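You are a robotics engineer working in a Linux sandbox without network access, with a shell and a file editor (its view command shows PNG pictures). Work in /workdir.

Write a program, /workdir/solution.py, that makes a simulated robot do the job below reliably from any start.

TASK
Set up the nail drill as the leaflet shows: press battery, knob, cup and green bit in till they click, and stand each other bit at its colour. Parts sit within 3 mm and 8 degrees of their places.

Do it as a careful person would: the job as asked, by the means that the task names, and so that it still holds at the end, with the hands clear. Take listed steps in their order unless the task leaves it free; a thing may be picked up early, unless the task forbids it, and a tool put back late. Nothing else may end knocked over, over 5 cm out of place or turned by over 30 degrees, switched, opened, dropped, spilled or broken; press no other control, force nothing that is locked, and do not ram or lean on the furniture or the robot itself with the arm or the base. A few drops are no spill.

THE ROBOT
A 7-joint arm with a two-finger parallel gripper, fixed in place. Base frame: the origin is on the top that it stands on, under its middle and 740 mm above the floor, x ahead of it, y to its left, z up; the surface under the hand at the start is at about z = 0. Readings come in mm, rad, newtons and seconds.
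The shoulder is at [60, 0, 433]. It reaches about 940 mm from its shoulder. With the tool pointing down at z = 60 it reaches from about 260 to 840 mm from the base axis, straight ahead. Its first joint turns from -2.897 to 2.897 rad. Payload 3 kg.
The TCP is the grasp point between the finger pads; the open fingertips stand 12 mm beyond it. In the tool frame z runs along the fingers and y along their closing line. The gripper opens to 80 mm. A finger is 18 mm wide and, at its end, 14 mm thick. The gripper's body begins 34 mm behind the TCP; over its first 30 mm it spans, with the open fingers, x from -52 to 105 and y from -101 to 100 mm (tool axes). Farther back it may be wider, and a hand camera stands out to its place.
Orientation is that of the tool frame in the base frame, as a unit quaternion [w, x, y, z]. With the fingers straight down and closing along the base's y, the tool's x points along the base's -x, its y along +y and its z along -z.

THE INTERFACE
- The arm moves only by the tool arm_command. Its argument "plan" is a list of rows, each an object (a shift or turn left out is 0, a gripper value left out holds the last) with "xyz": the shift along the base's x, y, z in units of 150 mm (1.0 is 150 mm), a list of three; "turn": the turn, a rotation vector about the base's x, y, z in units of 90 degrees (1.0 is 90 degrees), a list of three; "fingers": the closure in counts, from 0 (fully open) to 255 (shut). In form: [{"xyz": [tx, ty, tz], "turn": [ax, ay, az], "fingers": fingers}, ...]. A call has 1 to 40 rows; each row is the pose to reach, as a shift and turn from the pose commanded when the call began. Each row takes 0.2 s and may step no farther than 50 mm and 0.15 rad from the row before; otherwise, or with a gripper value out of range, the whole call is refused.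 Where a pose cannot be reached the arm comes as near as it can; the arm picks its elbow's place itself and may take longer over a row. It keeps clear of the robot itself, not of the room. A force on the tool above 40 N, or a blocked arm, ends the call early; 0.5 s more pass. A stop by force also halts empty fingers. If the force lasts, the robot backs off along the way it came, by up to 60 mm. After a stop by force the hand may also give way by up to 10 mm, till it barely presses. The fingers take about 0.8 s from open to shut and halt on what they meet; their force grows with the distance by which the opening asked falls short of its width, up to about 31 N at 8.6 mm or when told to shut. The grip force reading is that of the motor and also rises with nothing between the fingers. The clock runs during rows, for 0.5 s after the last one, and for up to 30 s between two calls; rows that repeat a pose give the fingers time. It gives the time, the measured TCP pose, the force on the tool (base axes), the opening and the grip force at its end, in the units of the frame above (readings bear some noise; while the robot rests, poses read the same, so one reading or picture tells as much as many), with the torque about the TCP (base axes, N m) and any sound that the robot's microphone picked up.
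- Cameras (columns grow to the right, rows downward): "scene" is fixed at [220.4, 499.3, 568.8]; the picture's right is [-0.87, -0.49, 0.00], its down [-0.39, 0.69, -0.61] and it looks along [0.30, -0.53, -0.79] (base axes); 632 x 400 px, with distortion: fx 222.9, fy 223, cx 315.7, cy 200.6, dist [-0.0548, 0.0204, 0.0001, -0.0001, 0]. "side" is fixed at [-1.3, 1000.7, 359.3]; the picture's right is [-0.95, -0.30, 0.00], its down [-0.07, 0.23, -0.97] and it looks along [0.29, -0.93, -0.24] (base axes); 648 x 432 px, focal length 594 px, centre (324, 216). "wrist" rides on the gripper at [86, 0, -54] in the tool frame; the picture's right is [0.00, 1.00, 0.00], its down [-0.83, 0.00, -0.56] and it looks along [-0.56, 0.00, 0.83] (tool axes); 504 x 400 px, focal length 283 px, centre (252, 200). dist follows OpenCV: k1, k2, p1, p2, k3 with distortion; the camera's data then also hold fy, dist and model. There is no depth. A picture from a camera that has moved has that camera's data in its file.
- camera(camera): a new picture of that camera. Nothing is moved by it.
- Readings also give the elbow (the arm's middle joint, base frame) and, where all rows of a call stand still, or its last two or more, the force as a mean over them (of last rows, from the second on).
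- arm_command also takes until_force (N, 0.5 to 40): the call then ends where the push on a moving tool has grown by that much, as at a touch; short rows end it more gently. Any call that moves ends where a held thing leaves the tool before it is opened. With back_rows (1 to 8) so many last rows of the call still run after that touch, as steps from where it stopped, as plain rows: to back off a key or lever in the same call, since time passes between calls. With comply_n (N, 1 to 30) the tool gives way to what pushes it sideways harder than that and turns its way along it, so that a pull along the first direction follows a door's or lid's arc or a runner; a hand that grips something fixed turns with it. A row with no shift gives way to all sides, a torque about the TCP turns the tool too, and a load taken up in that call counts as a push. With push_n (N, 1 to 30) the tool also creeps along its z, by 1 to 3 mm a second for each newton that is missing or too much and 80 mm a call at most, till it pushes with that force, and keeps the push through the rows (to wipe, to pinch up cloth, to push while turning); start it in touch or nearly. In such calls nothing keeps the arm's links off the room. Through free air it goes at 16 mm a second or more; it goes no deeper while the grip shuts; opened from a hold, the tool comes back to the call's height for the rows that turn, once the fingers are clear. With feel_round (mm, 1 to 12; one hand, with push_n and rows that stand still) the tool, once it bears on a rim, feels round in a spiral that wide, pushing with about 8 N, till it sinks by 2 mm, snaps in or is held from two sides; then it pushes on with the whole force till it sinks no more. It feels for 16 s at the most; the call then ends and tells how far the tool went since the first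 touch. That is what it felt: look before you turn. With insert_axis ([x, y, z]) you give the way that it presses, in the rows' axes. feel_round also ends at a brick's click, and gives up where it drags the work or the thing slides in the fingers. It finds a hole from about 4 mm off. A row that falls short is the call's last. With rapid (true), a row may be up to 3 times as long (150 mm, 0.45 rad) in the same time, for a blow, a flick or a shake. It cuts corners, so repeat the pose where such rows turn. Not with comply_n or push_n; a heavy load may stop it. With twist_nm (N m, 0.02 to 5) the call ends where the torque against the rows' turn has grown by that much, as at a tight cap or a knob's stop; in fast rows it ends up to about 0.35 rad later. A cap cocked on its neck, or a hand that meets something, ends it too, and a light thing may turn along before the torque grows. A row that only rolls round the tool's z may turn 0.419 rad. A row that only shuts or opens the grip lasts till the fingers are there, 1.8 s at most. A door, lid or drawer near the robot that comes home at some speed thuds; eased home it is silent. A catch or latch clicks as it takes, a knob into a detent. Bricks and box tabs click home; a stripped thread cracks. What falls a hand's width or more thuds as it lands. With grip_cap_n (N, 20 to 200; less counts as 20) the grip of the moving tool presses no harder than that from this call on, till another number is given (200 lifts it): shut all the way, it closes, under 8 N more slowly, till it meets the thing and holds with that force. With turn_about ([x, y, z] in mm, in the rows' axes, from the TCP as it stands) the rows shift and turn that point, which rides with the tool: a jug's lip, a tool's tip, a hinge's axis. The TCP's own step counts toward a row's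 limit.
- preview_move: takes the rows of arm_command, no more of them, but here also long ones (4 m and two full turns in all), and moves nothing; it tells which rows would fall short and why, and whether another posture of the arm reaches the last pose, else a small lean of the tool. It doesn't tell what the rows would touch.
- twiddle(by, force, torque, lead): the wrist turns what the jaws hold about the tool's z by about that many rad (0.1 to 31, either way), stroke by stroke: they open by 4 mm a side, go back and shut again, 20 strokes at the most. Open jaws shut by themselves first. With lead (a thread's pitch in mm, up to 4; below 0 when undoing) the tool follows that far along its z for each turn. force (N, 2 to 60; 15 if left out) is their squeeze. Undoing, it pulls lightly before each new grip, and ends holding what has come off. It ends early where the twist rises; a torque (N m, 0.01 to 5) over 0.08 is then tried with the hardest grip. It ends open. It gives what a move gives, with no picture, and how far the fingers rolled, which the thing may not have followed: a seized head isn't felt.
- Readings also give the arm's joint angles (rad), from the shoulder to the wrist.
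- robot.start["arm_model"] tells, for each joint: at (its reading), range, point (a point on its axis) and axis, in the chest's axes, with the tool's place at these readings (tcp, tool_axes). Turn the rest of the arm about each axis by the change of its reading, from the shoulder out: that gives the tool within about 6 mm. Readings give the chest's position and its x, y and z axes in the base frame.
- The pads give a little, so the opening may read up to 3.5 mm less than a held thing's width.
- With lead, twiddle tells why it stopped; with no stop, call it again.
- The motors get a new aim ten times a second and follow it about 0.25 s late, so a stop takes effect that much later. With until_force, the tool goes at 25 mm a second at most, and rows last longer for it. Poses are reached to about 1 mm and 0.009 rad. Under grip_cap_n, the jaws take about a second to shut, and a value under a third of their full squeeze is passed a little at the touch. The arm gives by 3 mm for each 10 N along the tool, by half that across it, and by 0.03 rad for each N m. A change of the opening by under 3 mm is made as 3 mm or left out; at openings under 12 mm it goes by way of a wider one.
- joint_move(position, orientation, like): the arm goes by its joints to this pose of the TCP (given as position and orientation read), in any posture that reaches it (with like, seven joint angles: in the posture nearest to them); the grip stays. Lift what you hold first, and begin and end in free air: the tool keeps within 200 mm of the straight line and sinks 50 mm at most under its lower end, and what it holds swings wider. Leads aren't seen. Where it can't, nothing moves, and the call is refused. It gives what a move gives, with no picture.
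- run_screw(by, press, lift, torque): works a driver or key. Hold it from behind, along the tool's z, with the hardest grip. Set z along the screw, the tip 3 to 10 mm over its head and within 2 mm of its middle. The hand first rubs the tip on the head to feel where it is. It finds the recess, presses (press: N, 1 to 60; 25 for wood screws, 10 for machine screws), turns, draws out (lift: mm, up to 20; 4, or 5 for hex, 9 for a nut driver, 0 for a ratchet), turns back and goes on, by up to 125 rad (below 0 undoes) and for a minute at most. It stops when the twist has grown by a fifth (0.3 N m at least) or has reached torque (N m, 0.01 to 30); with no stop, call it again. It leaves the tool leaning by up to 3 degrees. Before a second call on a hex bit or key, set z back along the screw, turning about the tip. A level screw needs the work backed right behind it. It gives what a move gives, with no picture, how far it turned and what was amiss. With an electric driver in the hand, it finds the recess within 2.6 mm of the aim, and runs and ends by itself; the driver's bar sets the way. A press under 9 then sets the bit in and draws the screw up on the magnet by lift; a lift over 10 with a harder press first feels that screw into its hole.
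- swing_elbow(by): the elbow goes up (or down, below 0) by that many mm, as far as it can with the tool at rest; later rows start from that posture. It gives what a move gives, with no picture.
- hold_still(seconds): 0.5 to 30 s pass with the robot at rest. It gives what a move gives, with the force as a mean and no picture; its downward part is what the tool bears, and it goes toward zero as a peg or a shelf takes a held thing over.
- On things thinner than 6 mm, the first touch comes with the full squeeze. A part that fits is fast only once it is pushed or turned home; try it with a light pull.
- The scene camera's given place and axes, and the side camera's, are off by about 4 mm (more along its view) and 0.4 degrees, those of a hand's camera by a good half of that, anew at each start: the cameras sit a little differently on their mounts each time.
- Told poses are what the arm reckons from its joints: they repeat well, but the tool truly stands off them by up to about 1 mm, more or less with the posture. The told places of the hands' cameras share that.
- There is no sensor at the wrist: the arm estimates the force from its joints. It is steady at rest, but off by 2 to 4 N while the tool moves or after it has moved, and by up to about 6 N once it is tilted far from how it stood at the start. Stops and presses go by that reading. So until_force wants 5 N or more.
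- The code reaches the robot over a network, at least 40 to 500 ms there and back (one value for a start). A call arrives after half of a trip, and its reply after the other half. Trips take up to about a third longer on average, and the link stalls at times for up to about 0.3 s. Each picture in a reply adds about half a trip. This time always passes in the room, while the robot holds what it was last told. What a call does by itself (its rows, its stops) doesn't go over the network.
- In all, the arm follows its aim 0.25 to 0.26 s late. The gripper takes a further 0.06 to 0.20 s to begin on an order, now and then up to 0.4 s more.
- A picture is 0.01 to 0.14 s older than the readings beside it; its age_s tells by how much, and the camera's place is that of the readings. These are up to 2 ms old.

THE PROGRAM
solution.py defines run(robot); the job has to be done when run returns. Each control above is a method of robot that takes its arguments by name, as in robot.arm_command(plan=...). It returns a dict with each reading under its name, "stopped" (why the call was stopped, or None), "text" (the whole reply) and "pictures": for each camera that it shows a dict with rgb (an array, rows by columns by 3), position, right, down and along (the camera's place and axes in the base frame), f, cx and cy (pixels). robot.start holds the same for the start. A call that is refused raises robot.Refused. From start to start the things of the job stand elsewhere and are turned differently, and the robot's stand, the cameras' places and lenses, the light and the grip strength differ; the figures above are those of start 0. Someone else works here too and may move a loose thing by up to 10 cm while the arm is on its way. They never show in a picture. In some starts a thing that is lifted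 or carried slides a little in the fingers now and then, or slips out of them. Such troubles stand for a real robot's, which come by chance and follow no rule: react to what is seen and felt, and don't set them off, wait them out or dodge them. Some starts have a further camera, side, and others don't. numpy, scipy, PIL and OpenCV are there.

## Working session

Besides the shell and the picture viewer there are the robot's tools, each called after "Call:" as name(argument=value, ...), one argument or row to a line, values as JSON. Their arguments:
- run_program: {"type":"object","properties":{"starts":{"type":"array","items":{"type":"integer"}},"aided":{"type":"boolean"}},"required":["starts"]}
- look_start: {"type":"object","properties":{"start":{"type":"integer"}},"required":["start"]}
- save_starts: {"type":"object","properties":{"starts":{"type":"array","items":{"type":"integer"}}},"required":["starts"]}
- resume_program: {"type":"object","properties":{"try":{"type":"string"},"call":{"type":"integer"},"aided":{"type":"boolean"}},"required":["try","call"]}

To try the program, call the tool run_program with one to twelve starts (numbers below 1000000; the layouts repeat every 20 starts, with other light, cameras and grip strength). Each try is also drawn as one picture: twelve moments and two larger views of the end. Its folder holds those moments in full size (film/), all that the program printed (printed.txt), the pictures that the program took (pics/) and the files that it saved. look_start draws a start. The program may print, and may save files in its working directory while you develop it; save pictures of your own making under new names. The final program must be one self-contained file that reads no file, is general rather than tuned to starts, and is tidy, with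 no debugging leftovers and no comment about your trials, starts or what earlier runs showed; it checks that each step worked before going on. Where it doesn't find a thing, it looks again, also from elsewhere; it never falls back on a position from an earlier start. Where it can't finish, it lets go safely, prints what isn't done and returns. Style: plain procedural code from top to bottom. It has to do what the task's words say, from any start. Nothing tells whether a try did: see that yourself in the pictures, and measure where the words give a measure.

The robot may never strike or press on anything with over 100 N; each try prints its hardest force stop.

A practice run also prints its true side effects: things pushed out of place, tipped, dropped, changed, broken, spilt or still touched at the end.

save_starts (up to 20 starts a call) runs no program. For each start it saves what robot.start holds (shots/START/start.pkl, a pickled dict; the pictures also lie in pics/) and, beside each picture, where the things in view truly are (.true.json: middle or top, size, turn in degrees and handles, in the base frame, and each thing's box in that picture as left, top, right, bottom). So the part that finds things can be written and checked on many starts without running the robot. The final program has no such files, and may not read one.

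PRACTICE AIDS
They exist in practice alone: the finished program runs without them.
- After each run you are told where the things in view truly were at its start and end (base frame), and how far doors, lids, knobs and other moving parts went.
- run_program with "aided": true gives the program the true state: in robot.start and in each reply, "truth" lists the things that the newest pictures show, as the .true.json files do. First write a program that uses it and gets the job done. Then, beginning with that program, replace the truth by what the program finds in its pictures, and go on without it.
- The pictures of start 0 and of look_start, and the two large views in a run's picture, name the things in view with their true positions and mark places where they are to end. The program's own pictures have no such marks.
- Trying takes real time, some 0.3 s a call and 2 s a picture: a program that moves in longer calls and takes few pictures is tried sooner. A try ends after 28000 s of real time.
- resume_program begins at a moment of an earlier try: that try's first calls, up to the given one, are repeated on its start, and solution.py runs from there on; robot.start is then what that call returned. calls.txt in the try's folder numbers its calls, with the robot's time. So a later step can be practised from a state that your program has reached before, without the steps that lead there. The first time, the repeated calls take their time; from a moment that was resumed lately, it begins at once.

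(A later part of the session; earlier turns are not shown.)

```bash
cd /workdir && ls . src dev runs && wc -l src/*.py && cat src/a_head.py src/b_arm.py src/c_parts.py
```

```text
.:
__pycache__
dev
out
pics
runs
shots
solution.py
src
start0

dev:
ba0.py
ba1.py
base.py
build.sh
col.py
kin.py
lib.py
mont.py
pk.py
t1.py
t10.py
t2.py
t3.py
t4.py
t5.py
t6.py
t7.py
t8.py
t9.py
v.py
x_collect.py
x_common.py
x_debug.py
x_mech.py
x_probe.py
x_prof.py
x_survey.py
x_test.py

runs:
002_start1
003_start0
004_start0
005_start0
006_start0
006_start4
006_start8
007_start2
008_start0
008_start2
009_start100
009_start101
009_start110
009_start114
010_start103
010_start107
010_start109
010_start112
010_start115
010_start116
010_start117
010_start119
011_start202
011_start205
012_start205

src:
a_head.py
b_arm.py
c_parts.py
d_move.py
e_see.py
f_find.py
g_look.py
h_plan.py
i_job.py
   72 src/a_head.py
  177 src/b_arm.py
  103 src/c_parts.py
  133 src/d_move.py
  215 src/e_see.py
  187 src/f_find.py
  177 src/g_look.py
  115 src/h_plan.py
  197 src/i_job.py
 1376 total
"""Set up the nail drill: battery, knob, cup, handpiece, green bit, then the other bits.

Lengths are in mm. A pose is a pair (position, rotation matrix) in the base frame.
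"""
import cv2
import numpy as np
from scipy.spatial import ConvexHull
from scipy.spatial.transform import Rotation

X, Y, Z = np.eye(3)

# What the program knows at the moment: the robot, its last readings and the things found.
state = {}
things = {}
dice = np.random.default_rng(0)


class Failed(Exception):
    """A step did not work."""


# ---------------------------------------------------------------- geometry

def unit(v):
    v = np.asarray(v, float)
    return v / (np.linalg.norm(v, axis=-1, keepdims=True) + 1e-12)


def turn(vector):
    return Rotation.from_rotvec(vector).as_matrix()


def turn_between(start, end):
    return Rotation.from_matrix(end @ start.T).as_rotvec()


def heading(angle):
    return np.stack([np.cos(angle), np.sin(angle), 0 * angle], -1)


def frame(z, x=X):
    """The rotation with this z axis whose x axis is nearest to x."""
    z = unit(z)
    if abs(unit(x) @ z) > 0.9999:
        x = np.roll(z, 1)
    x = unit(x - z * (x @ z))
    return np.stack([x, np.cross(z, x), z], 1)


def angle_between(a, b):
    return np.degrees(np.arccos(np.clip(unit(a) @ unit(b), -1, 1)))


def compose(a, b):
    return a[0] + a[1] @ b[0], a[1] @ b[1]


def inverse(pose):
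    return -pose[1].T @ pose[0], pose[1].T


def apply(pose, points):
    return np.asarray(points, float) @ pose[1].T + pose[0]


def shifted(pose, shift):
    return pose[0] + shift, pose[1]


def grid(*axes):
    return np.stack(np.meshgrid(*axes, indexing='ij'), -1).reshape(-1, len(axes))


# ---------------------------------------------------------------- the arm and its room

SHOULDER = np.array([60.0, 0, 433])
JOINT_AXES = (2, 1, 2, 1, 2, 1, 2)
JOINT_STEPS = np.array([[0, 0, 0], [0, 0, 0], [0, 0, 316], [82.5, 0, 0], [-82.5, 0, 384],
                        [0, 0, 0], [-88, 0, 207]])
JOINT_LOW = np.array([-2.86, -1.72, -2.86, 0.11, -2.86, -0.57, -3.64])
JOINT_HIGH = np.array([2.86, 1.72, 2.86, 3.03, 2.86, 3.12, 2.07])
# Balls (x, y, z, radius) that cover the links, in the frame of the joint that carries them.
LINK_BALLS = {
    2: [(0, 0, -80, 65), (82, 45, 0, 65)],
    3: [(0, -45, 0, 65), (-80, 0, 90, 65)],
    4: [(0, 0, -220, 65), (0, 50, -165, 52), (0, 80, -115, 42), (0, 85, -65, 45), (0, 65, 0, 62)],
    5: [(0, 0, 0, 56), (-45, 0, 0, 56), (-88, 0, -40, 52), (-88, 0, 5, 52), (-88, 0, 45, 50)]}
CAMERA = (np.array([86.0, 0, -54]), frame([-0.5614, 0, 0.8275], Y))
TIP = 12.0


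def block(pose, size, rounded=False):
    """An obstacle: a box, or a cylinder along its z."""
    return pose[0], pose[1], np.asarray(size, float) / 2, rounded


def upright(x, y, z, yaw=0.0):
    return np.array([x, y, z], float), turn(Z * yaw)


TABLE = block(upright(0, 0, -500), (4000, 4000, 1000))
# The robot's plate and its pole, then its pedestal and its fixed links.
STAND = [block(upright(-25, 42, 85), (346, 346, 30)), block(upright(-165, 165, 600), (90, 90, 1000), True),
         block(upright(0, 0, 35), (280, 280, 70), True), block(upright(0, 0, 160), (200, 190, 120)),
         block(upright(60, 0, 300), (160, 160, 400), True), block(upright(60, 0, 433), (250, 250, 130), True)]


def shell(low, high, step):
    """Points on the faces of a box."""
    points = grid(*[np.linspace(a, b, int(np.ceil((b - a) / step)) + 1) for a, b in zip(low, high)])
    return points[((points == low) | (points == high)).any(1)]


def hand_points(gap):
    """Points on the hand (tool frame), each with the distance that it should keep from things."""
    pad = shell((-9, 0, -5), (9, 14, TIP), 6)
    pad = pad[(abs(pad[:, 0]) < 8) | (pad[:, 2] < TIP)]
    pad = np.vstack([pad, grid([-8, 8], [0, 7, 14], [10.3])])
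    shank = np.vstack([grid([-10, 0, 10], [y - 10, y], [z]) for y, z in ((18, -11), (23, -17), (27, -23), (27, -29))])
    finger = np.vstack([pad, shank]) + Y * gap / 2
    lens = apply(CAMERA, shell((-16, -16, -28), (16, 16, 4), 16))
    stalk = np.linspace((35, 0, -90), (85, 0, -62), 5)
    body = np.vstack([shell((-20, -100, -70), (20, 100, -34), 15), shell((-52, -17, -80), (-28, 17, -41), 18),
                      shell((-31, -103, -128), (31, 103, -85), 30), lens, stalk + 8 * Z,
                      grid([-50, -25], [-90, -60], [-135, -105])])
    points = np.vstack([finger, finger * (1, -1, 1), body])
    return points, np.r_[np.full(2 * len(pad) + 2 * len(shank), 1.0), np.full(len(body), 6.0)]


def distance_to(obstacle, points):
    centre, rotation, half, rounded = obstacle
    local = abs((points - centre) @ rotation)
    if rounded:
        local, half = np.stack([np.hypot(local[..., 0], local[..., 1]), local[..., 2]], -1), half[1:]
    local = local - half
    return np.sqrt((np.maximum(local, 0) ** 2).sum(-1)) + np.minimum(local.max(-1), 0)


def clearance(points, margins, obstacles):
    """For each set of points (sets by points by 3), the least spare distance to the obstacles, 40 at most."""
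    spare = np.full(len(points), 40.0)
    middle = (points.max(1) + points.min(1)) / 2
    reach = np.linalg.norm(points.max(1) - middle, axis=1) + margins.max() + 40
    for obstacle in obstacles:
        near = np.flatnonzero((spare > -3) & (distance_to(obstacle, middle) < reach))
        if len(near):
            spare[near] = np.minimum(spare[near], (distance_to(obstacle, points[near]) - margins).min(1))
    return spare


def spin(axis, angles):
    """Rotations about the y (1) or z (2) axis."""
    i, j = (axis + 1) % 3, (axis + 2) % 3
    rotation = np.zeros(np.shape(angles) + (3, 3))
    rotation[..., axis, axis] = 1
    rotation[..., i, i] = rotation[..., j, j] = np.cos(angles)
    rotation[..., j, i] = np.sin(angles)
    rotation[..., i, j] = -np.sin(angles)
    return rotation


def link_frames(joints):
    """The frames of the seven joints for many postures; the last one is the tool's."""
    position, rotation, frames = np.tile(SHOULDER, (len(joints), 1)), np.eye(3), []
    for k in range(7):
        position = position + rotation @ JOINT_STEPS[k]
        rotation = rotation @ spin(JOINT_AXES[k], joints[:, k])
        frames.append((position, rotation))
    return frames


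def carried(frames, points):
    return frames[0][:, None] + np.asarray(points, float) @ frames[1].transpose(0, 2, 1)


def stacked(poses):
    return np.array([p for p, _ in poses]), np.array([r for _, r in poses])


def hand_clearance(poses, gap, obstacles):
    points, margins = hand_points(gap)
    fingers = margins < 2
    return np.minimum(clearance(carried(poses, points[fingers]), margins[fingers], obstacles),
                      clearance(carried(poses, points[~fingers]), margins[~fingers], obstacles))


def arm_clearance(joints, obstacles):
    frames = link_frames(joints)
    obstacles = [each for each in obstacles if not any(each is own for own in STAND[2:])]
    spare = np.full(len(joints), 40.0)
    for link, balls in LINK_BALLS.items():
        balls = np.array(balls, float)
        spare = np.minimum(spare, clearance(carried(frames[link], balls[:, :3]), balls[:, 3] + 8, obstacles))
    return spare


def postures(pose, rolls=np.arange(-3.6, 2.05, 0.04)):
    """All postures that reach a pose, for these angles of the last joint."""
    hand = pose[1] @ spin(2, -rolls)
    span = pose[0] - hand @ JOINT_STEPS[6] - SHOULDER
    upper, lower = np.hypot(82.5, 316), np.hypot(82.5, 384)
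    with np.errstate(invalid='ignore'):
        elbow = np.arccos(((span ** 2).sum(1) - upper ** 2 - lower ** 2) / (2 * upper * lower))
        elbow += np.arctan2(82.5, 316) + np.arctan2(82.5, 384)
        forearm = spin(1, -elbow) @ np.array([82.5, 0, 316]) + JOINT_STEPS[4]
        seen = np.einsum('nij,ni->nj', hand, span)
        spread = np.arccos(forearm[:, 2] / np.hypot(seen[:, 0], seen[:, 2]))
    found = []
    for side in (1, -1):
        wrist = (np.arctan2(-seen[:, 0], seen[:, 2]) + side * spread + 1) % (2 * np.pi) - 1
        local = np.einsum('nij,nj->ni', spin(1, wrist), seen) * np.sign(forearm[:, :1])
        twist = np.arctan2(-local[:, 1], local[:, 0])
        top = hand @ spin(1, -wrist) @ spin(2, -twist) @ spin(1, -elbow)
        for lean in (1, -1):
            found.append(np.stack([np.arctan2(lean * top[:, 1, 2], lean * top[:, 0, 2]),
                                   lean * np.arccos(np.clip(top[:, 2, 2], -1, 1)),
                                   np.arctan2(lean * top[:, 2, 1], -lean * top[:, 2, 0]),
                                   elbow, twist, wrist, rolls], 1))
    found = np.vstack(found)
    return found[((found > JOINT_LOW) & (found < JOINT_HIGH)).all(1)]


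def limit_room(joints):
    return np.minimum(joints - JOINT_LOW, JOINT_HIGH - joints).min(-1)


def strain(joints):
    """How awkward postures are: near the joints' limits, or with the arm twisted."""
    room = np.minimum(joints - JOINT_LOW, JOINT_HIGH - joints)
    return ((np.maximum(0.3 - room, 0) / 0.15) ** 2).sum(-1) + 0.5 * joints[..., 2] ** 2 + 0.15 * joints[..., 4] ** 2


def follow(joints, pose):
    """The posture that the arm comes to on a straight way to a pose, or None where it cannot."""
    joints = np.array(joints, float)
    for _ in range(40):
        frames = link_frames(joints[None])
        position, rotation = frames[6][0][0], frames[6][1][0]
        error = np.r_[(pose[0] - position) / 300, turn_between(rotation, pose[1])]
        if np.linalg.norm(error) < 1e-3:
            return joints
        axes = np.array([r[0][:, k] for (_, r), k in zip(frames, JOINT_AXES)])
        arms = position - np.array([p[0] for p, _ in frames])
        room = np.clip(np.minimum(joints - JOINT_LOW, JOINT_HIGH - joints) / 0.2, 0.02, 1)
        jacobian = np.hstack([np.cross(axes, arms) / 300, axes]).T * room
        step = room * (jacobian.T @ np.linalg.solve(jacobian @ jacobian.T + 1e-5 * np.eye(6), error))
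        joints = np.clip(joints + step * min(1, 0.15 / abs(step).max()), JOINT_LOW + 0.01, JOINT_HIGH - 0.01)
    return None



# ---------------------------------------------------------------- the things and their shapes

def piece(colour, points):
    """A convex piece of a thing: its colour, its corners, the planes that bound it and a ball that holds it."""
    hull = ConvexHull(points)
    middle = (hull.min_bound + hull.max_bound) / 2
    return dict(colour=colour, corners=hull.points[hull.vertices], planes=np.unique(hull.equations.round(4), axis=0),
                middle=middle, radius=np.linalg.norm(hull.points - middle, axis=1).max())


def lathe(colour, *outline, at=(0, 0)):
    """A round piece from its outline of (z, radius) pairs."""
    circle = heading(np.linspace(0, 2 * np.pi, 32, endpoint=False))
    return piece(colour, np.vstack([circle * radius + (*at, z) for z, radius in outline]))


def slab(colour, length, width, low, high, corner, at=(0, 0)):
    """A box with rounded upright edges."""
    arcs = heading(np.linspace(0, 2 * np.pi, 24, endpoint=False) + np.pi / 24)
    rim = arcs * corner + np.sign(arcs) * (length / 2 - corner, width / 2 - corner, 0)
    return piece(colour, np.vstack([rim + (*at, low), rim + (*at, high)]))


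def bit(colour, *head):
    return [lathe(colour, *head), lathe('metal', (0, 1.1), (0.6, 1.55), (26, 1.55))]


RINGS = {'yellow': (-48, -36), 'blue': (-16, -36), 'red': (16, -36), 'black': (48, -36)}
LEAFLET_UP = np.array([0.5, 0, 0.866])
BOARD = [slab('wood', 170, 240, -20, 0, 5)]

# The first piece of a part is the one it is known by. A part's origin is at the end that goes in, its z runs
# to the other end. The origin of the dock and of a board is in its top, the leaflet's in its lower edge.
SHAPES = {
    'dock': [slab('white', 170, 110, -38, -0.2, 12.5), lathe('pink', (0, 15.5), (0.1, 15.5), at=(56, 22))]
    + [lathe(colour, (0, 8.85), (0.1, 8.85), at=at) for colour, at in RINGS.items()],
    'leaflet': [piece('white', grid([0, 3], [-210, 210], [0, 305]) @ np.array([X, Y, LEAFLET_UP]))],
    'first board': BOARD,
    'second board': BOARD,
    'battery': [slab('black', 34.6, 20.6, 0.3, 57.4, 1)]
    + [piece('pink', grid([-16, 16], [10.3 * side, 10.4 * side], [48.5, 54.5])) for side in (1, -1)],
    'knob': [lathe('grey', (16, 14.7), (18, 13)), lathe('metal', (0, 14.7), (16, 14.7))],
    'cup': [lathe('pink', (12.3, 14.8), (43.8, 14.8)), lathe('pink', (0, 4.2), (1, 5), (12.3, 5)),
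            lathe('hollow', (43.8, 10.5), (43.9, 10.5))],
    'handpiece': [lathe('orange', (0, 9), (1, 10), (61.4, 10)), lathe('black', (61.4, 10), (68, 8.5)),
                  lathe('black', (68, 8.5), (93.3, 7.5)), lathe('metal', (93.3, 7.5), (109.7, 5.8))],
    'green': bit('green', (26, 4.9), (38, 4.9), (44, 3.7), (49, 1.2)),
    'black': bit('black', (26, 2.7), (30, 5.6), (35, 6.4), (41, 5.1), (44, 2)),
    'red': bit('red', (26, 3.45), (43.5, 5.2), (47, 2.9)),
    'blue': bit('blue', (26, 6), (30, 6), (48, 2.5)),
    'yellow': bit('yellow', (26, 4.95), (45.6, 4.95))}

# In the leaflet's order. grip: the height on the part to hold it at; seat: where its origin belongs on the dock
# (on the handpiece, for the green bit); depth: how far it goes in there; sunk: how far it goes into a board.
PARTS = {
    'battery': dict(grip=48, seat=(-56, 22, -26), depth=26, sunk=0, clicks=True),
    'knob': dict(grip=11, seat=(0, 20, 0), depth=11, sunk=0, clicks=True),
    'cup': dict(grip=33, seat=(56, 22, -12), depth=12, sunk=12, clicks=True),
    'handpiece': dict(grip=80, seat=(56, 22, 4), depth=28, sunk=16, clicks=False),
    'green': dict(grip=36, seat=(0, 0, 94), depth=16, sunk=15, clicks=True),
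    'black': dict(grip=35.5, seat=(*RINGS['black'], -18), depth=18, sunk=15, clicks=False),
    'red': dict(grip=41, seat=(*RINGS['red'], -18), depth=18, sunk=15, clicks=False),
    'blue': dict(grip=33, seat=(*RINGS['blue'], -18), depth=18, sunk=15, clicks=False),
    'yellow': dict(grip=37, seat=(*RINGS['yellow'], -18), depth=18, sunk=15, clicks=False)}


def corners_of(name):
    return np.vstack([each['corners'] for each in SHAPES[name]])


def size_of(name):
    return np.ptp(corners_of(name), axis=0)


def middle_of(name, pose):
    corners = corners_of(name)
    return apply(pose, (corners.min(0) + corners.max(0)) / 2)


def base_of(name):
    return 'handpiece' if name == 'green' else 'dock'


def seat_of(name):
    return compose(things[base_of(name)], upright(*PARTS[name]['seat']))


def blocks_of(name, pose):
    """The obstacles that a thing makes."""
    if name == 'leaflet':
        return [block(compose(pose, (LEAFLET_UP * 152 + (87, 0, -50), frame(LEAFLET_UP))), (204, 424, 310))]
    blocks = [block((middle_of(name, pose), pose[1]), size_of(name), name in PARTS and name != 'battery')]
    if name == 'dock':
        blocks.append(block(compose(pose, upright(0, 20, 5.5)), (6, 6, 11), True))
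    return blocks


def obstacles(*but):
    """All that the hand has to keep clear of."""
    blocks = [each for name, pose in things.items() if name not in but for each in blocks_of(name, pose)]
    return [TABLE] + STAND + state['walls'] + blocks
```

```bash
cd /workdir && cat src/d_move.py src/e_see.py
```

```text
# ---------------------------------------------------------------- moving

def tool():
    w, x, y, z = state['reading']['orientation']
    return np.array(state['reading']['position'], float), Rotation.from_quat([x, y, z, w]).as_matrix()


def joints():
    return np.array(state['reading']['joint angles'], float)


def gap():
    return state['reading']['finger_gap']


def tool_at(posture):
    position, rotation = link_frames(posture[None])[6]
    return position[0], rotation[0]


def note(reply, aim):
    """Keeps a move's readings and the pose that the arm is now told to hold; true if the move ran to its end."""
    state['reading'] = reply
    state['heard'] += str(reply.get('heard') or '')
    state['aim'] = tool() if reply['stopped'] else aim
    if state['held'] and gap() < 2:
        name, state['held'] = state['held'], None
        raise Failed(f'the {name} slipped out of the fingers')
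    return not reply['stopped']


def glide(pose, step=10.0, **options):
    """Moves the tool straight to a pose, by this many mm a row."""
    position, rotation = state['aim']
    shift, twist = pose[0] - position, turn_between(rotation, pose[1])
    count = min(int(max(np.linalg.norm(shift) / step, np.linalg.norm(twist) / 0.1)) + 1, 40)
    rows = [{'xyz': (shift * share / 150).tolist(), 'turn': (twist * share / (np.pi / 2)).tolist()}
            for share in np.linspace(0, 1, count + 1)[1:]]
    return note(state['robot'].arm_command(plan=rows, **options), pose)


def feel_to(pose, step=5.0, force=8):
    """Moves the tool straight to a pose, with care; it has to arrive."""
    glide(pose, step, until_force=force)
    if np.linalg.norm(tool()[0] - pose[0]) > 2.5:
        raise Failed('the hand was held up on its way')


def backed(pose, distance):
    return shifted(pose, -pose[1][:, 2] * distance)


def set_fingers(opening):
    closure = int(np.clip(255 * (1 - opening / 80), 0, 255))
    note(state['robot'].arm_command(plan=[{'fingers': closure}] * 3), state['aim'])


def spare_room(postures_, blocks):
    """For each posture, how far the arm, the hand and what it holds stay from the obstacles."""
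    poses = link_frames(postures_)[6]
    spare = np.minimum(hand_clearance(poses, gap(), blocks), arm_clearance(postures_, blocks))
    if state['held']:
        half = size_of(state['held']) * (0.5, 0.5, 1)
        points = apply(state['hold'], shell(-half * (1, 1, 0), half, 12))
        spare = np.minimum(spare, clearance(carried(poses, points), np.zeros(len(points)), blocks))
    return spare


def easy_postures(pose):
    """The postures for a pose that keep well off the joints' limits."""
    found = postures(pose)
    return found[limit_room(found) > 0.1]


def raised(posture, rise):
    """A posture like this one with the hand higher up, and farther out where it must be."""
    pose = tool_at(posture)
    outward = unit((pose[0] - SHOULDER) * (1, 1, 0))
    found = np.vstack([easy_postures(shifted(pose, rise * (Z + share * outward))) for share in (0, 0.4, 0.8)])
    if not len(found):
        return posture
    return found[np.argmin(((found - posture) ** 2).sum(1) + 0.05 * strain(found))]


def ways(start, goal):
    """Lists of postures that lead from one to another, the plainest first."""
    yield [goal]
    for rise in (30, 60, 100, 160, 240):
        first, last = raised(start, rise), raised(goal, rise)
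        yield from ([last, goal], [first, goal], [first, last, goal])
    for _ in range(150):
        first, last = raised(start, dice.uniform(0, 250)), raised(goal, dice.uniform(0, 250))
        middle = first + (last - first) * dice.uniform(0.2, 0.8)
        middle += (np.array([middle[0] + middle[2], -0.3, 0, 2.5, 0, 1, middle[6]]) - middle) * dice.uniform()
        yield [first, np.clip(middle + dice.normal(0, 0.2, 7), JOINT_LOW + 0.2, JOINT_HIGH - 0.2), last, goal]


def between(start, end, step):
    return np.linspace(start, end, int(abs(end - start).max() / step) + 2)[1:]


def travel(goal):
    """Takes the arm to a posture by a clear way; false if it finds none."""
    blocks = obstacles()
    for _ in range(3):
        start = joints()
        ends = spare_room(np.array([start, goal]), blocks)
        for way in ways(start, goal):
            path = np.vstack([between(a, b, 0.04) for a, b in zip([start] + way, way)])
            tips = link_frames(path)[6][0]
            needed = np.minimum(ends[0] + 0.1 * np.linalg.norm(tips - tool()[0], axis=1),
                                ends[1] + 0.1 * np.linalg.norm(tips - tips[-1], axis=1))
            needed = np.minimum(needed - 2, 20)
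            if all((spare_room(path[k::4], blocks) > needed[k::4]).all() for k in range(min(4, len(path)))):
                break
        else:
            return False
        if all(swing(posture) for a, b in zip([start] + way, way) for posture in between(a, b, 1.5)):
            return True
    return False


def swing(posture):
    """Moves straight by the joints."""
    pose = tool_at(posture)
    x, y, z, w = Rotation.from_matrix(pose[1]).as_quat()
    try:
        reply = state['robot'].joint_move(position=pose[0].tolist(), orientation=[w, x, y, z], like=posture.tolist())
    except state['robot'].Refused:
        return False
    return note(reply, pose)


# ---------------------------------------------------------------- seeing

# Hue, its leeway, and the saturations at which the colour begins to count and counts in full.
HUES = {'red': (358, 10, 0.38, 0.55), 'pink': (346, 24, 0.15, 0.26), 'orange': (22, 10, 0.38, 0.5),
        'yellow': (51, 12, 0.42, 0.6), 'green': (135, 30, 0.3, 0.5), 'blue': (232, 22, 0.25, 0.45),
        'wood': (40, 13, 0.12, 0.2)}


def ramp(value, none, full):
    return np.clip((value - none) / (full - none), 0, 1)


def snapshot():
    """A picture of the hand's camera, with what is needed to measure in it."""
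    picture = state['robot'].camera(camera='wrist')['pictures']['wrist']
    image = np.asarray(picture['rgb'], np.float32) / 255
    axes = Rotation.from_matrix(np.array([picture['right'], picture['down'], picture['along']]).T).as_matrix()
    return dict(image=image, level=np.median(image[..., 1]), told=(np.array(picture['position'], float), axes),
                focal=picture['f'], centre=np.array([picture['cx'], picture['cy']]) - 0.5, gap=gap(),
                held={state['held']: compose(tool(), state['hold'])} if state['held'] else {})


def eye_of(view):
    return compose(view['told'], state['mount'])


def project(view, points):
    local = apply(inverse(eye_of(view)), points)
    return view['focal'] * local[..., :2] / np.maximum(local[..., 2:], 1) + view['centre']


def rays(view, pixels):
    local = (np.asarray(pixels, float) - view['centre']) / view['focal']
    return unit(np.concatenate([local, np.ones_like(local[..., :1])], -1)) @ eye_of(view)[1].T


def in_picture(view, pixels, border=3):
    return ((pixels > border) & (pixels < np.array(view['image'].shape[1::-1]) - 1 - border)).all(-1)


def sample(image, pixels):
    return cv2.remap(image, pixels.astype(np.float32), None, cv2.INTER_LINEAR, borderMode=cv2.BORDER_REPLICATE)


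def likeness(colour, rgb, level):
    """How much, from 0 to 1, the pixels of an image look like a colour."""
    rgb = rgb * state['balance'] + np.float32(0.004)
    hue, saturation, value = cv2.split(cv2.cvtColor(rgb, cv2.COLOR_RGB2HSV))
    if colour in HUES:
        middle, leeway, none, full = HUES[colour]
        like = ramp(abs((hue - middle + 180) % 360 - 180), 1.3 * leeway, 0.7 * leeway) * ramp(saturation, none, full)
        if colour in ('wood', 'pink'):
            like *= np.maximum(ramp(saturation, 0.58, 0.46), ramp(abs(hue - 330), 20, 14))
        return like * ramp(value, 0.04, 0.08)
    if colour == 'black':
        return ramp(value / level, 0.7, 0.45) * ramp(saturation, 0.55, 0.4)
    green = np.log(rgb[..., 1] ** 2 / (rgb[..., 0] * rgb[..., 2]))
    if colour == 'mat':
        return ramp(green, 0.09, 0.15) * ramp(abs(hue - 150), 85, 65) * ramp(saturation, 0.4, 0.3)
    return ramp(green, 0.18, 0.11) * ramp(saturation, 0.22, 0.14) * ramp(value / level, 0.3, 0.5)


def picture_likeness(view, colour):
    return likeness(colour, cv2.GaussianBlur(view['image'], (0, 0), 0.8), view['level'])


FINGER = [piece('black', grid([-9, 9], [0, 14], [-5, TIP])),
          piece('metal', np.vstack([grid([-9, 9], [9, 14], [-2, TIP]), grid([-11, 11], [17, 28], [-24])])),
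          piece('metal', np.vstack([grid([-11, 11], [17, 28], [-24]), grid([-12, 12], [0, 30], [-34])]))]
PLATE = piece('black', grid([-173, 173], [-173, 173], [-15, 15]))


def solids(view, *but):
    """What may stand in a view's way: (pose, piece, margin)."""
    hand = compose(eye_of(view), inverse(CAMERA))
    found = [(compose(hand, (Y * side * view['gap'] / 2, np.diag([side, side, 1.0]))), each, 0.7)
             for side in (1, -1) for each in FINGER]
    found.append((STAND[0][:2], PLATE, 3))
    return found + [(pose, each, 1 if name in PARTS else -1.2)
                    for name, pose in {**things, **view['held']}.items() if name not in but for each in SHAPES[name]]


def hidden(view, points, solids_):
    """Which points the camera cannot see because of these solids."""
    eye, blocked = eye_of(view)[0], np.zeros(len(points), bool)
    directions = unit(points - eye)
    for pose, each, margin in solids_:
        middle = apply(pose, each['middle']) - eye
        aside = (middle @ middle) - np.maximum(directions @ middle, 0) ** 2
        near = np.flatnonzero(~blocked & (aside < (each['radius'] + 3) ** 2))
        if len(near):
            normals = each['planes'][:, :3] @ pose[1].T
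            outside = normals @ (eye - pose[0]) + each['planes'][:, 3] - margin
            closing = (eye - points[near]) @ normals.T + 1e-9
            share = outside / closing
            enters = np.where(closing > 0, share, 0).max(1)
            blocked[near] = (enters < np.where(closing < 0, share, 1).min(1)) & (enters < 0.999)
    return blocked


def outline(name, pose, view, others):
    """The visible outline of a thing: for each piece its colour, points, their pixels and outward normals."""
    found = []
    for each in SHAPES[name]:
        corners = apply(pose, each['corners'])
        if (apply(inverse(eye_of(view)), corners)[:, 2] < 10).any():
            continue
        pixels = project(view, corners)
        hull = cv2.convexHull(pixels.astype(np.float32), returnPoints=False)[:, 0]
        hull = np.r_[hull, hull[0]]
        sides = np.diff(pixels[hull], axis=0)
        along = np.r_[0, np.cumsum(np.linalg.norm(sides, axis=1))]
        marks = np.arange(0.5, along[-1], max(2, along[-1] / 160))
        points = np.stack([np.interp(marks, along, corners[hull, k]) for k in range(3)], 1)
        normals = unit(sides[np.searchsorted(along, marks) - 1, ::-1] * (1, -1))
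        pixels = project(view, points)
        around = others + [(pose, other, -0.05) for other in SHAPES[name] if other is not each]
        alike = [solid for solid in around if solid[1]['colour'] == each['colour']]
        keep = in_picture(view, pixels) & (points[:, 2] > -3) & ~hidden(view, points, around)
        keep &= ~hidden(view, eye_of(view)[0] + 3000 * rays(view, pixels + 2 * normals), alike)
        if keep.any():
            found.append((each['colour'], points[keep], pixels[keep], normals[keep]))
    return found


def nearest_edges(view, colour, pixels, normals, reach):
    """How far along each normal a colour ends in the picture, and how clearly (0 to 1)."""
    steps = np.arange(-reach - 4.5, reach + 2.6, 0.5)
    line = pixels[:, None] + normals[:, None] * steps[:, None]
    rgb = sum(sample(view['image'], line + side * (normals[:, None, ::-1] * (1, -1))) for side in (-1, 0, 1)) / 3
    change = np.linalg.norm(rgb[:, 4:] - rgb[:, :-4], axis=2)
    before, here, after = change[:, 6:-4], change[:, 7:-3], change[:, 8:-2]
    clearness = ramp(here / (rgb[:, 9:-5].mean(2) + 0.1), 0.05, 0.3) * (here >= np.maximum(before, after))
    if colour in ('metal', 'hollow'):
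        clearness *= 0.6
    else:
        like = likeness(colour, rgb, view['level'])
        clearness *= np.maximum(like[:, 5:-9], 0.8 * like[:, :-14]) * (1 - 0.8 * like[:, 13:-1])
    preference = clearness * here ** 0.3 * np.exp(-0.5 * (steps[9:-5] / reach) ** 2)
    best = np.arange(len(pixels)), preference.argmax(1)
    nudge = (after[best] - before[best]) / (4 * here[best] - 2 * before[best] - 2 * after[best] + 1e-6)
    return steps[9:-5][best[1]] + 0.5 * np.clip(nudge, -0.5, 0.5), clearness[best]


def measure(name, pose, view, others, reach):
    """Compares a thing's outline with a picture.

    Gives rows of: the point (3), the pixels gained per mm that it moves (3), the pixels that are missing,
    how clear the edge is and the weight that the row deserves among its likes.
    """
    rows = [np.zeros((0, 9))]
    for colour, points, pixels, normals in outline(name, pose, view, others):
        missing, clearness = nearest_edges(view, colour, pixels, normals, reach)
        slant = -(normals * (pixels - view['centre'])).sum(1)
        depth = apply(inverse(eye_of(view)), points)[:, 2:]
        gain = np.c_[normals * view['focal'], slant] @ eye_of(view)[1].T / depth
        rows.append(np.c_[points, gain, missing, clearness, (normals @ normals.T > 0.9).sum(1) ** -0.6])
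    return np.vstack(rows)


def firmness(rows, missing, reach):
    """The weights of measured rows in a fit, with little say for those that disagree."""
    return rows[:, 7] * rows[:, 8] / (1 + (missing / (0.25 * reach)) ** 2) / (0.2 * reach) ** 2


def support(rows):
    """For each measured row, how well the picture bears the outline out."""
    return rows[:, 7] * np.exp(-0.5 * (rows[:, 6] / 1.2) ** 2)


def fit(name, pose, views, leeway, reaches=(6, 4, 2.5, 2, 2), axes=np.eye(3), pivot=None):
    """Lays a thing's shape over its outline in some views.

    leeway: how far it may shift (mm) and turn (degrees) along and about the axes. Gives the pose and its rows.
    """
    pivot = SHAPES[name][0]['middle'] if pivot is None else pivot
    stiffness = np.diag(np.r_[leeway[:3], np.radians(leeway[3:]), 0.3] ** -2.0)
    others = [solids(view, name) for view in views]
    start, change = pose, np.zeros(7)
    for reach in reaches:
        rows = np.vstack([measure(name, pose, view, around, reach) for view, around in zip(views, others)])
        levers = np.cross(rows[:, :3] - apply(pose, pivot), rows[:, 3:6])
        slopes = np.c_[rows[:, 3:6] @ axes, levers @ axes, np.ones(len(rows))]
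        wanted = rows[:, 6] + slopes[:, :6] @ change[:6]
        for ease in (3, 1.5, 1):
            weighted = slopes.T * firmness(rows, (wanted - slopes @ change) / ease, reach)
            change = np.linalg.solve(weighted @ slopes + stiffness, weighted @ wanted)
        rotation = turn(axes @ change[3:6]) @ start[1]
        pose = apply(start, pivot) + axes @ change[:3] - rotation @ pivot, rotation
    rows[:, 6] = wanted - slopes @ change
    return pose, rows


def calibrate(views):
    """Finds how the camera truly sits on the hand, and the dock's pose with it, from views of the dock."""
    stiffness = np.diag(np.array([2, 2, 4, 0.004, 0.004, 0.004, 20, 20, 0.5, 0.2]) ** -2.0)
    start, change, state['mount'] = things['dock'], np.zeros(10), upright(0, 0, 0)
    for reach in (9, 7, 5, 3, 2, 2):
        rows, slopes = [], []
        for view in views:
            own = measure('dock', things['dock'], view, solids(view, 'dock'), reach)
            own = own[own[:, 2] > things['dock'][0][2] - 1]
            (eye, axes), points, gain = eye_of(view), own[:, :3], own[:, 3:6]
            rows.append(own)
            slopes.append(np.c_[-gain @ axes, np.cross(eye - points, gain) @ axes,
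                                gain, np.cross(points - things['dock'][0], gain)[:, 2]])
        rows, slopes = np.vstack(rows), np.vstack(slopes)
        wanted = rows[:, 6] + slopes @ change
        for ease in (3, 1.5, 1):
            weighted = slopes.T * firmness(rows, (wanted - slopes @ change) / ease, reach) / 4
            change = np.linalg.solve(weighted @ slopes + stiffness, weighted @ wanted)
        state['mount'] = change[:3], turn(change[3:6])
        things['dock'] = start[0] + change[6:9], turn(Z * change[9]) @ start[1]
```

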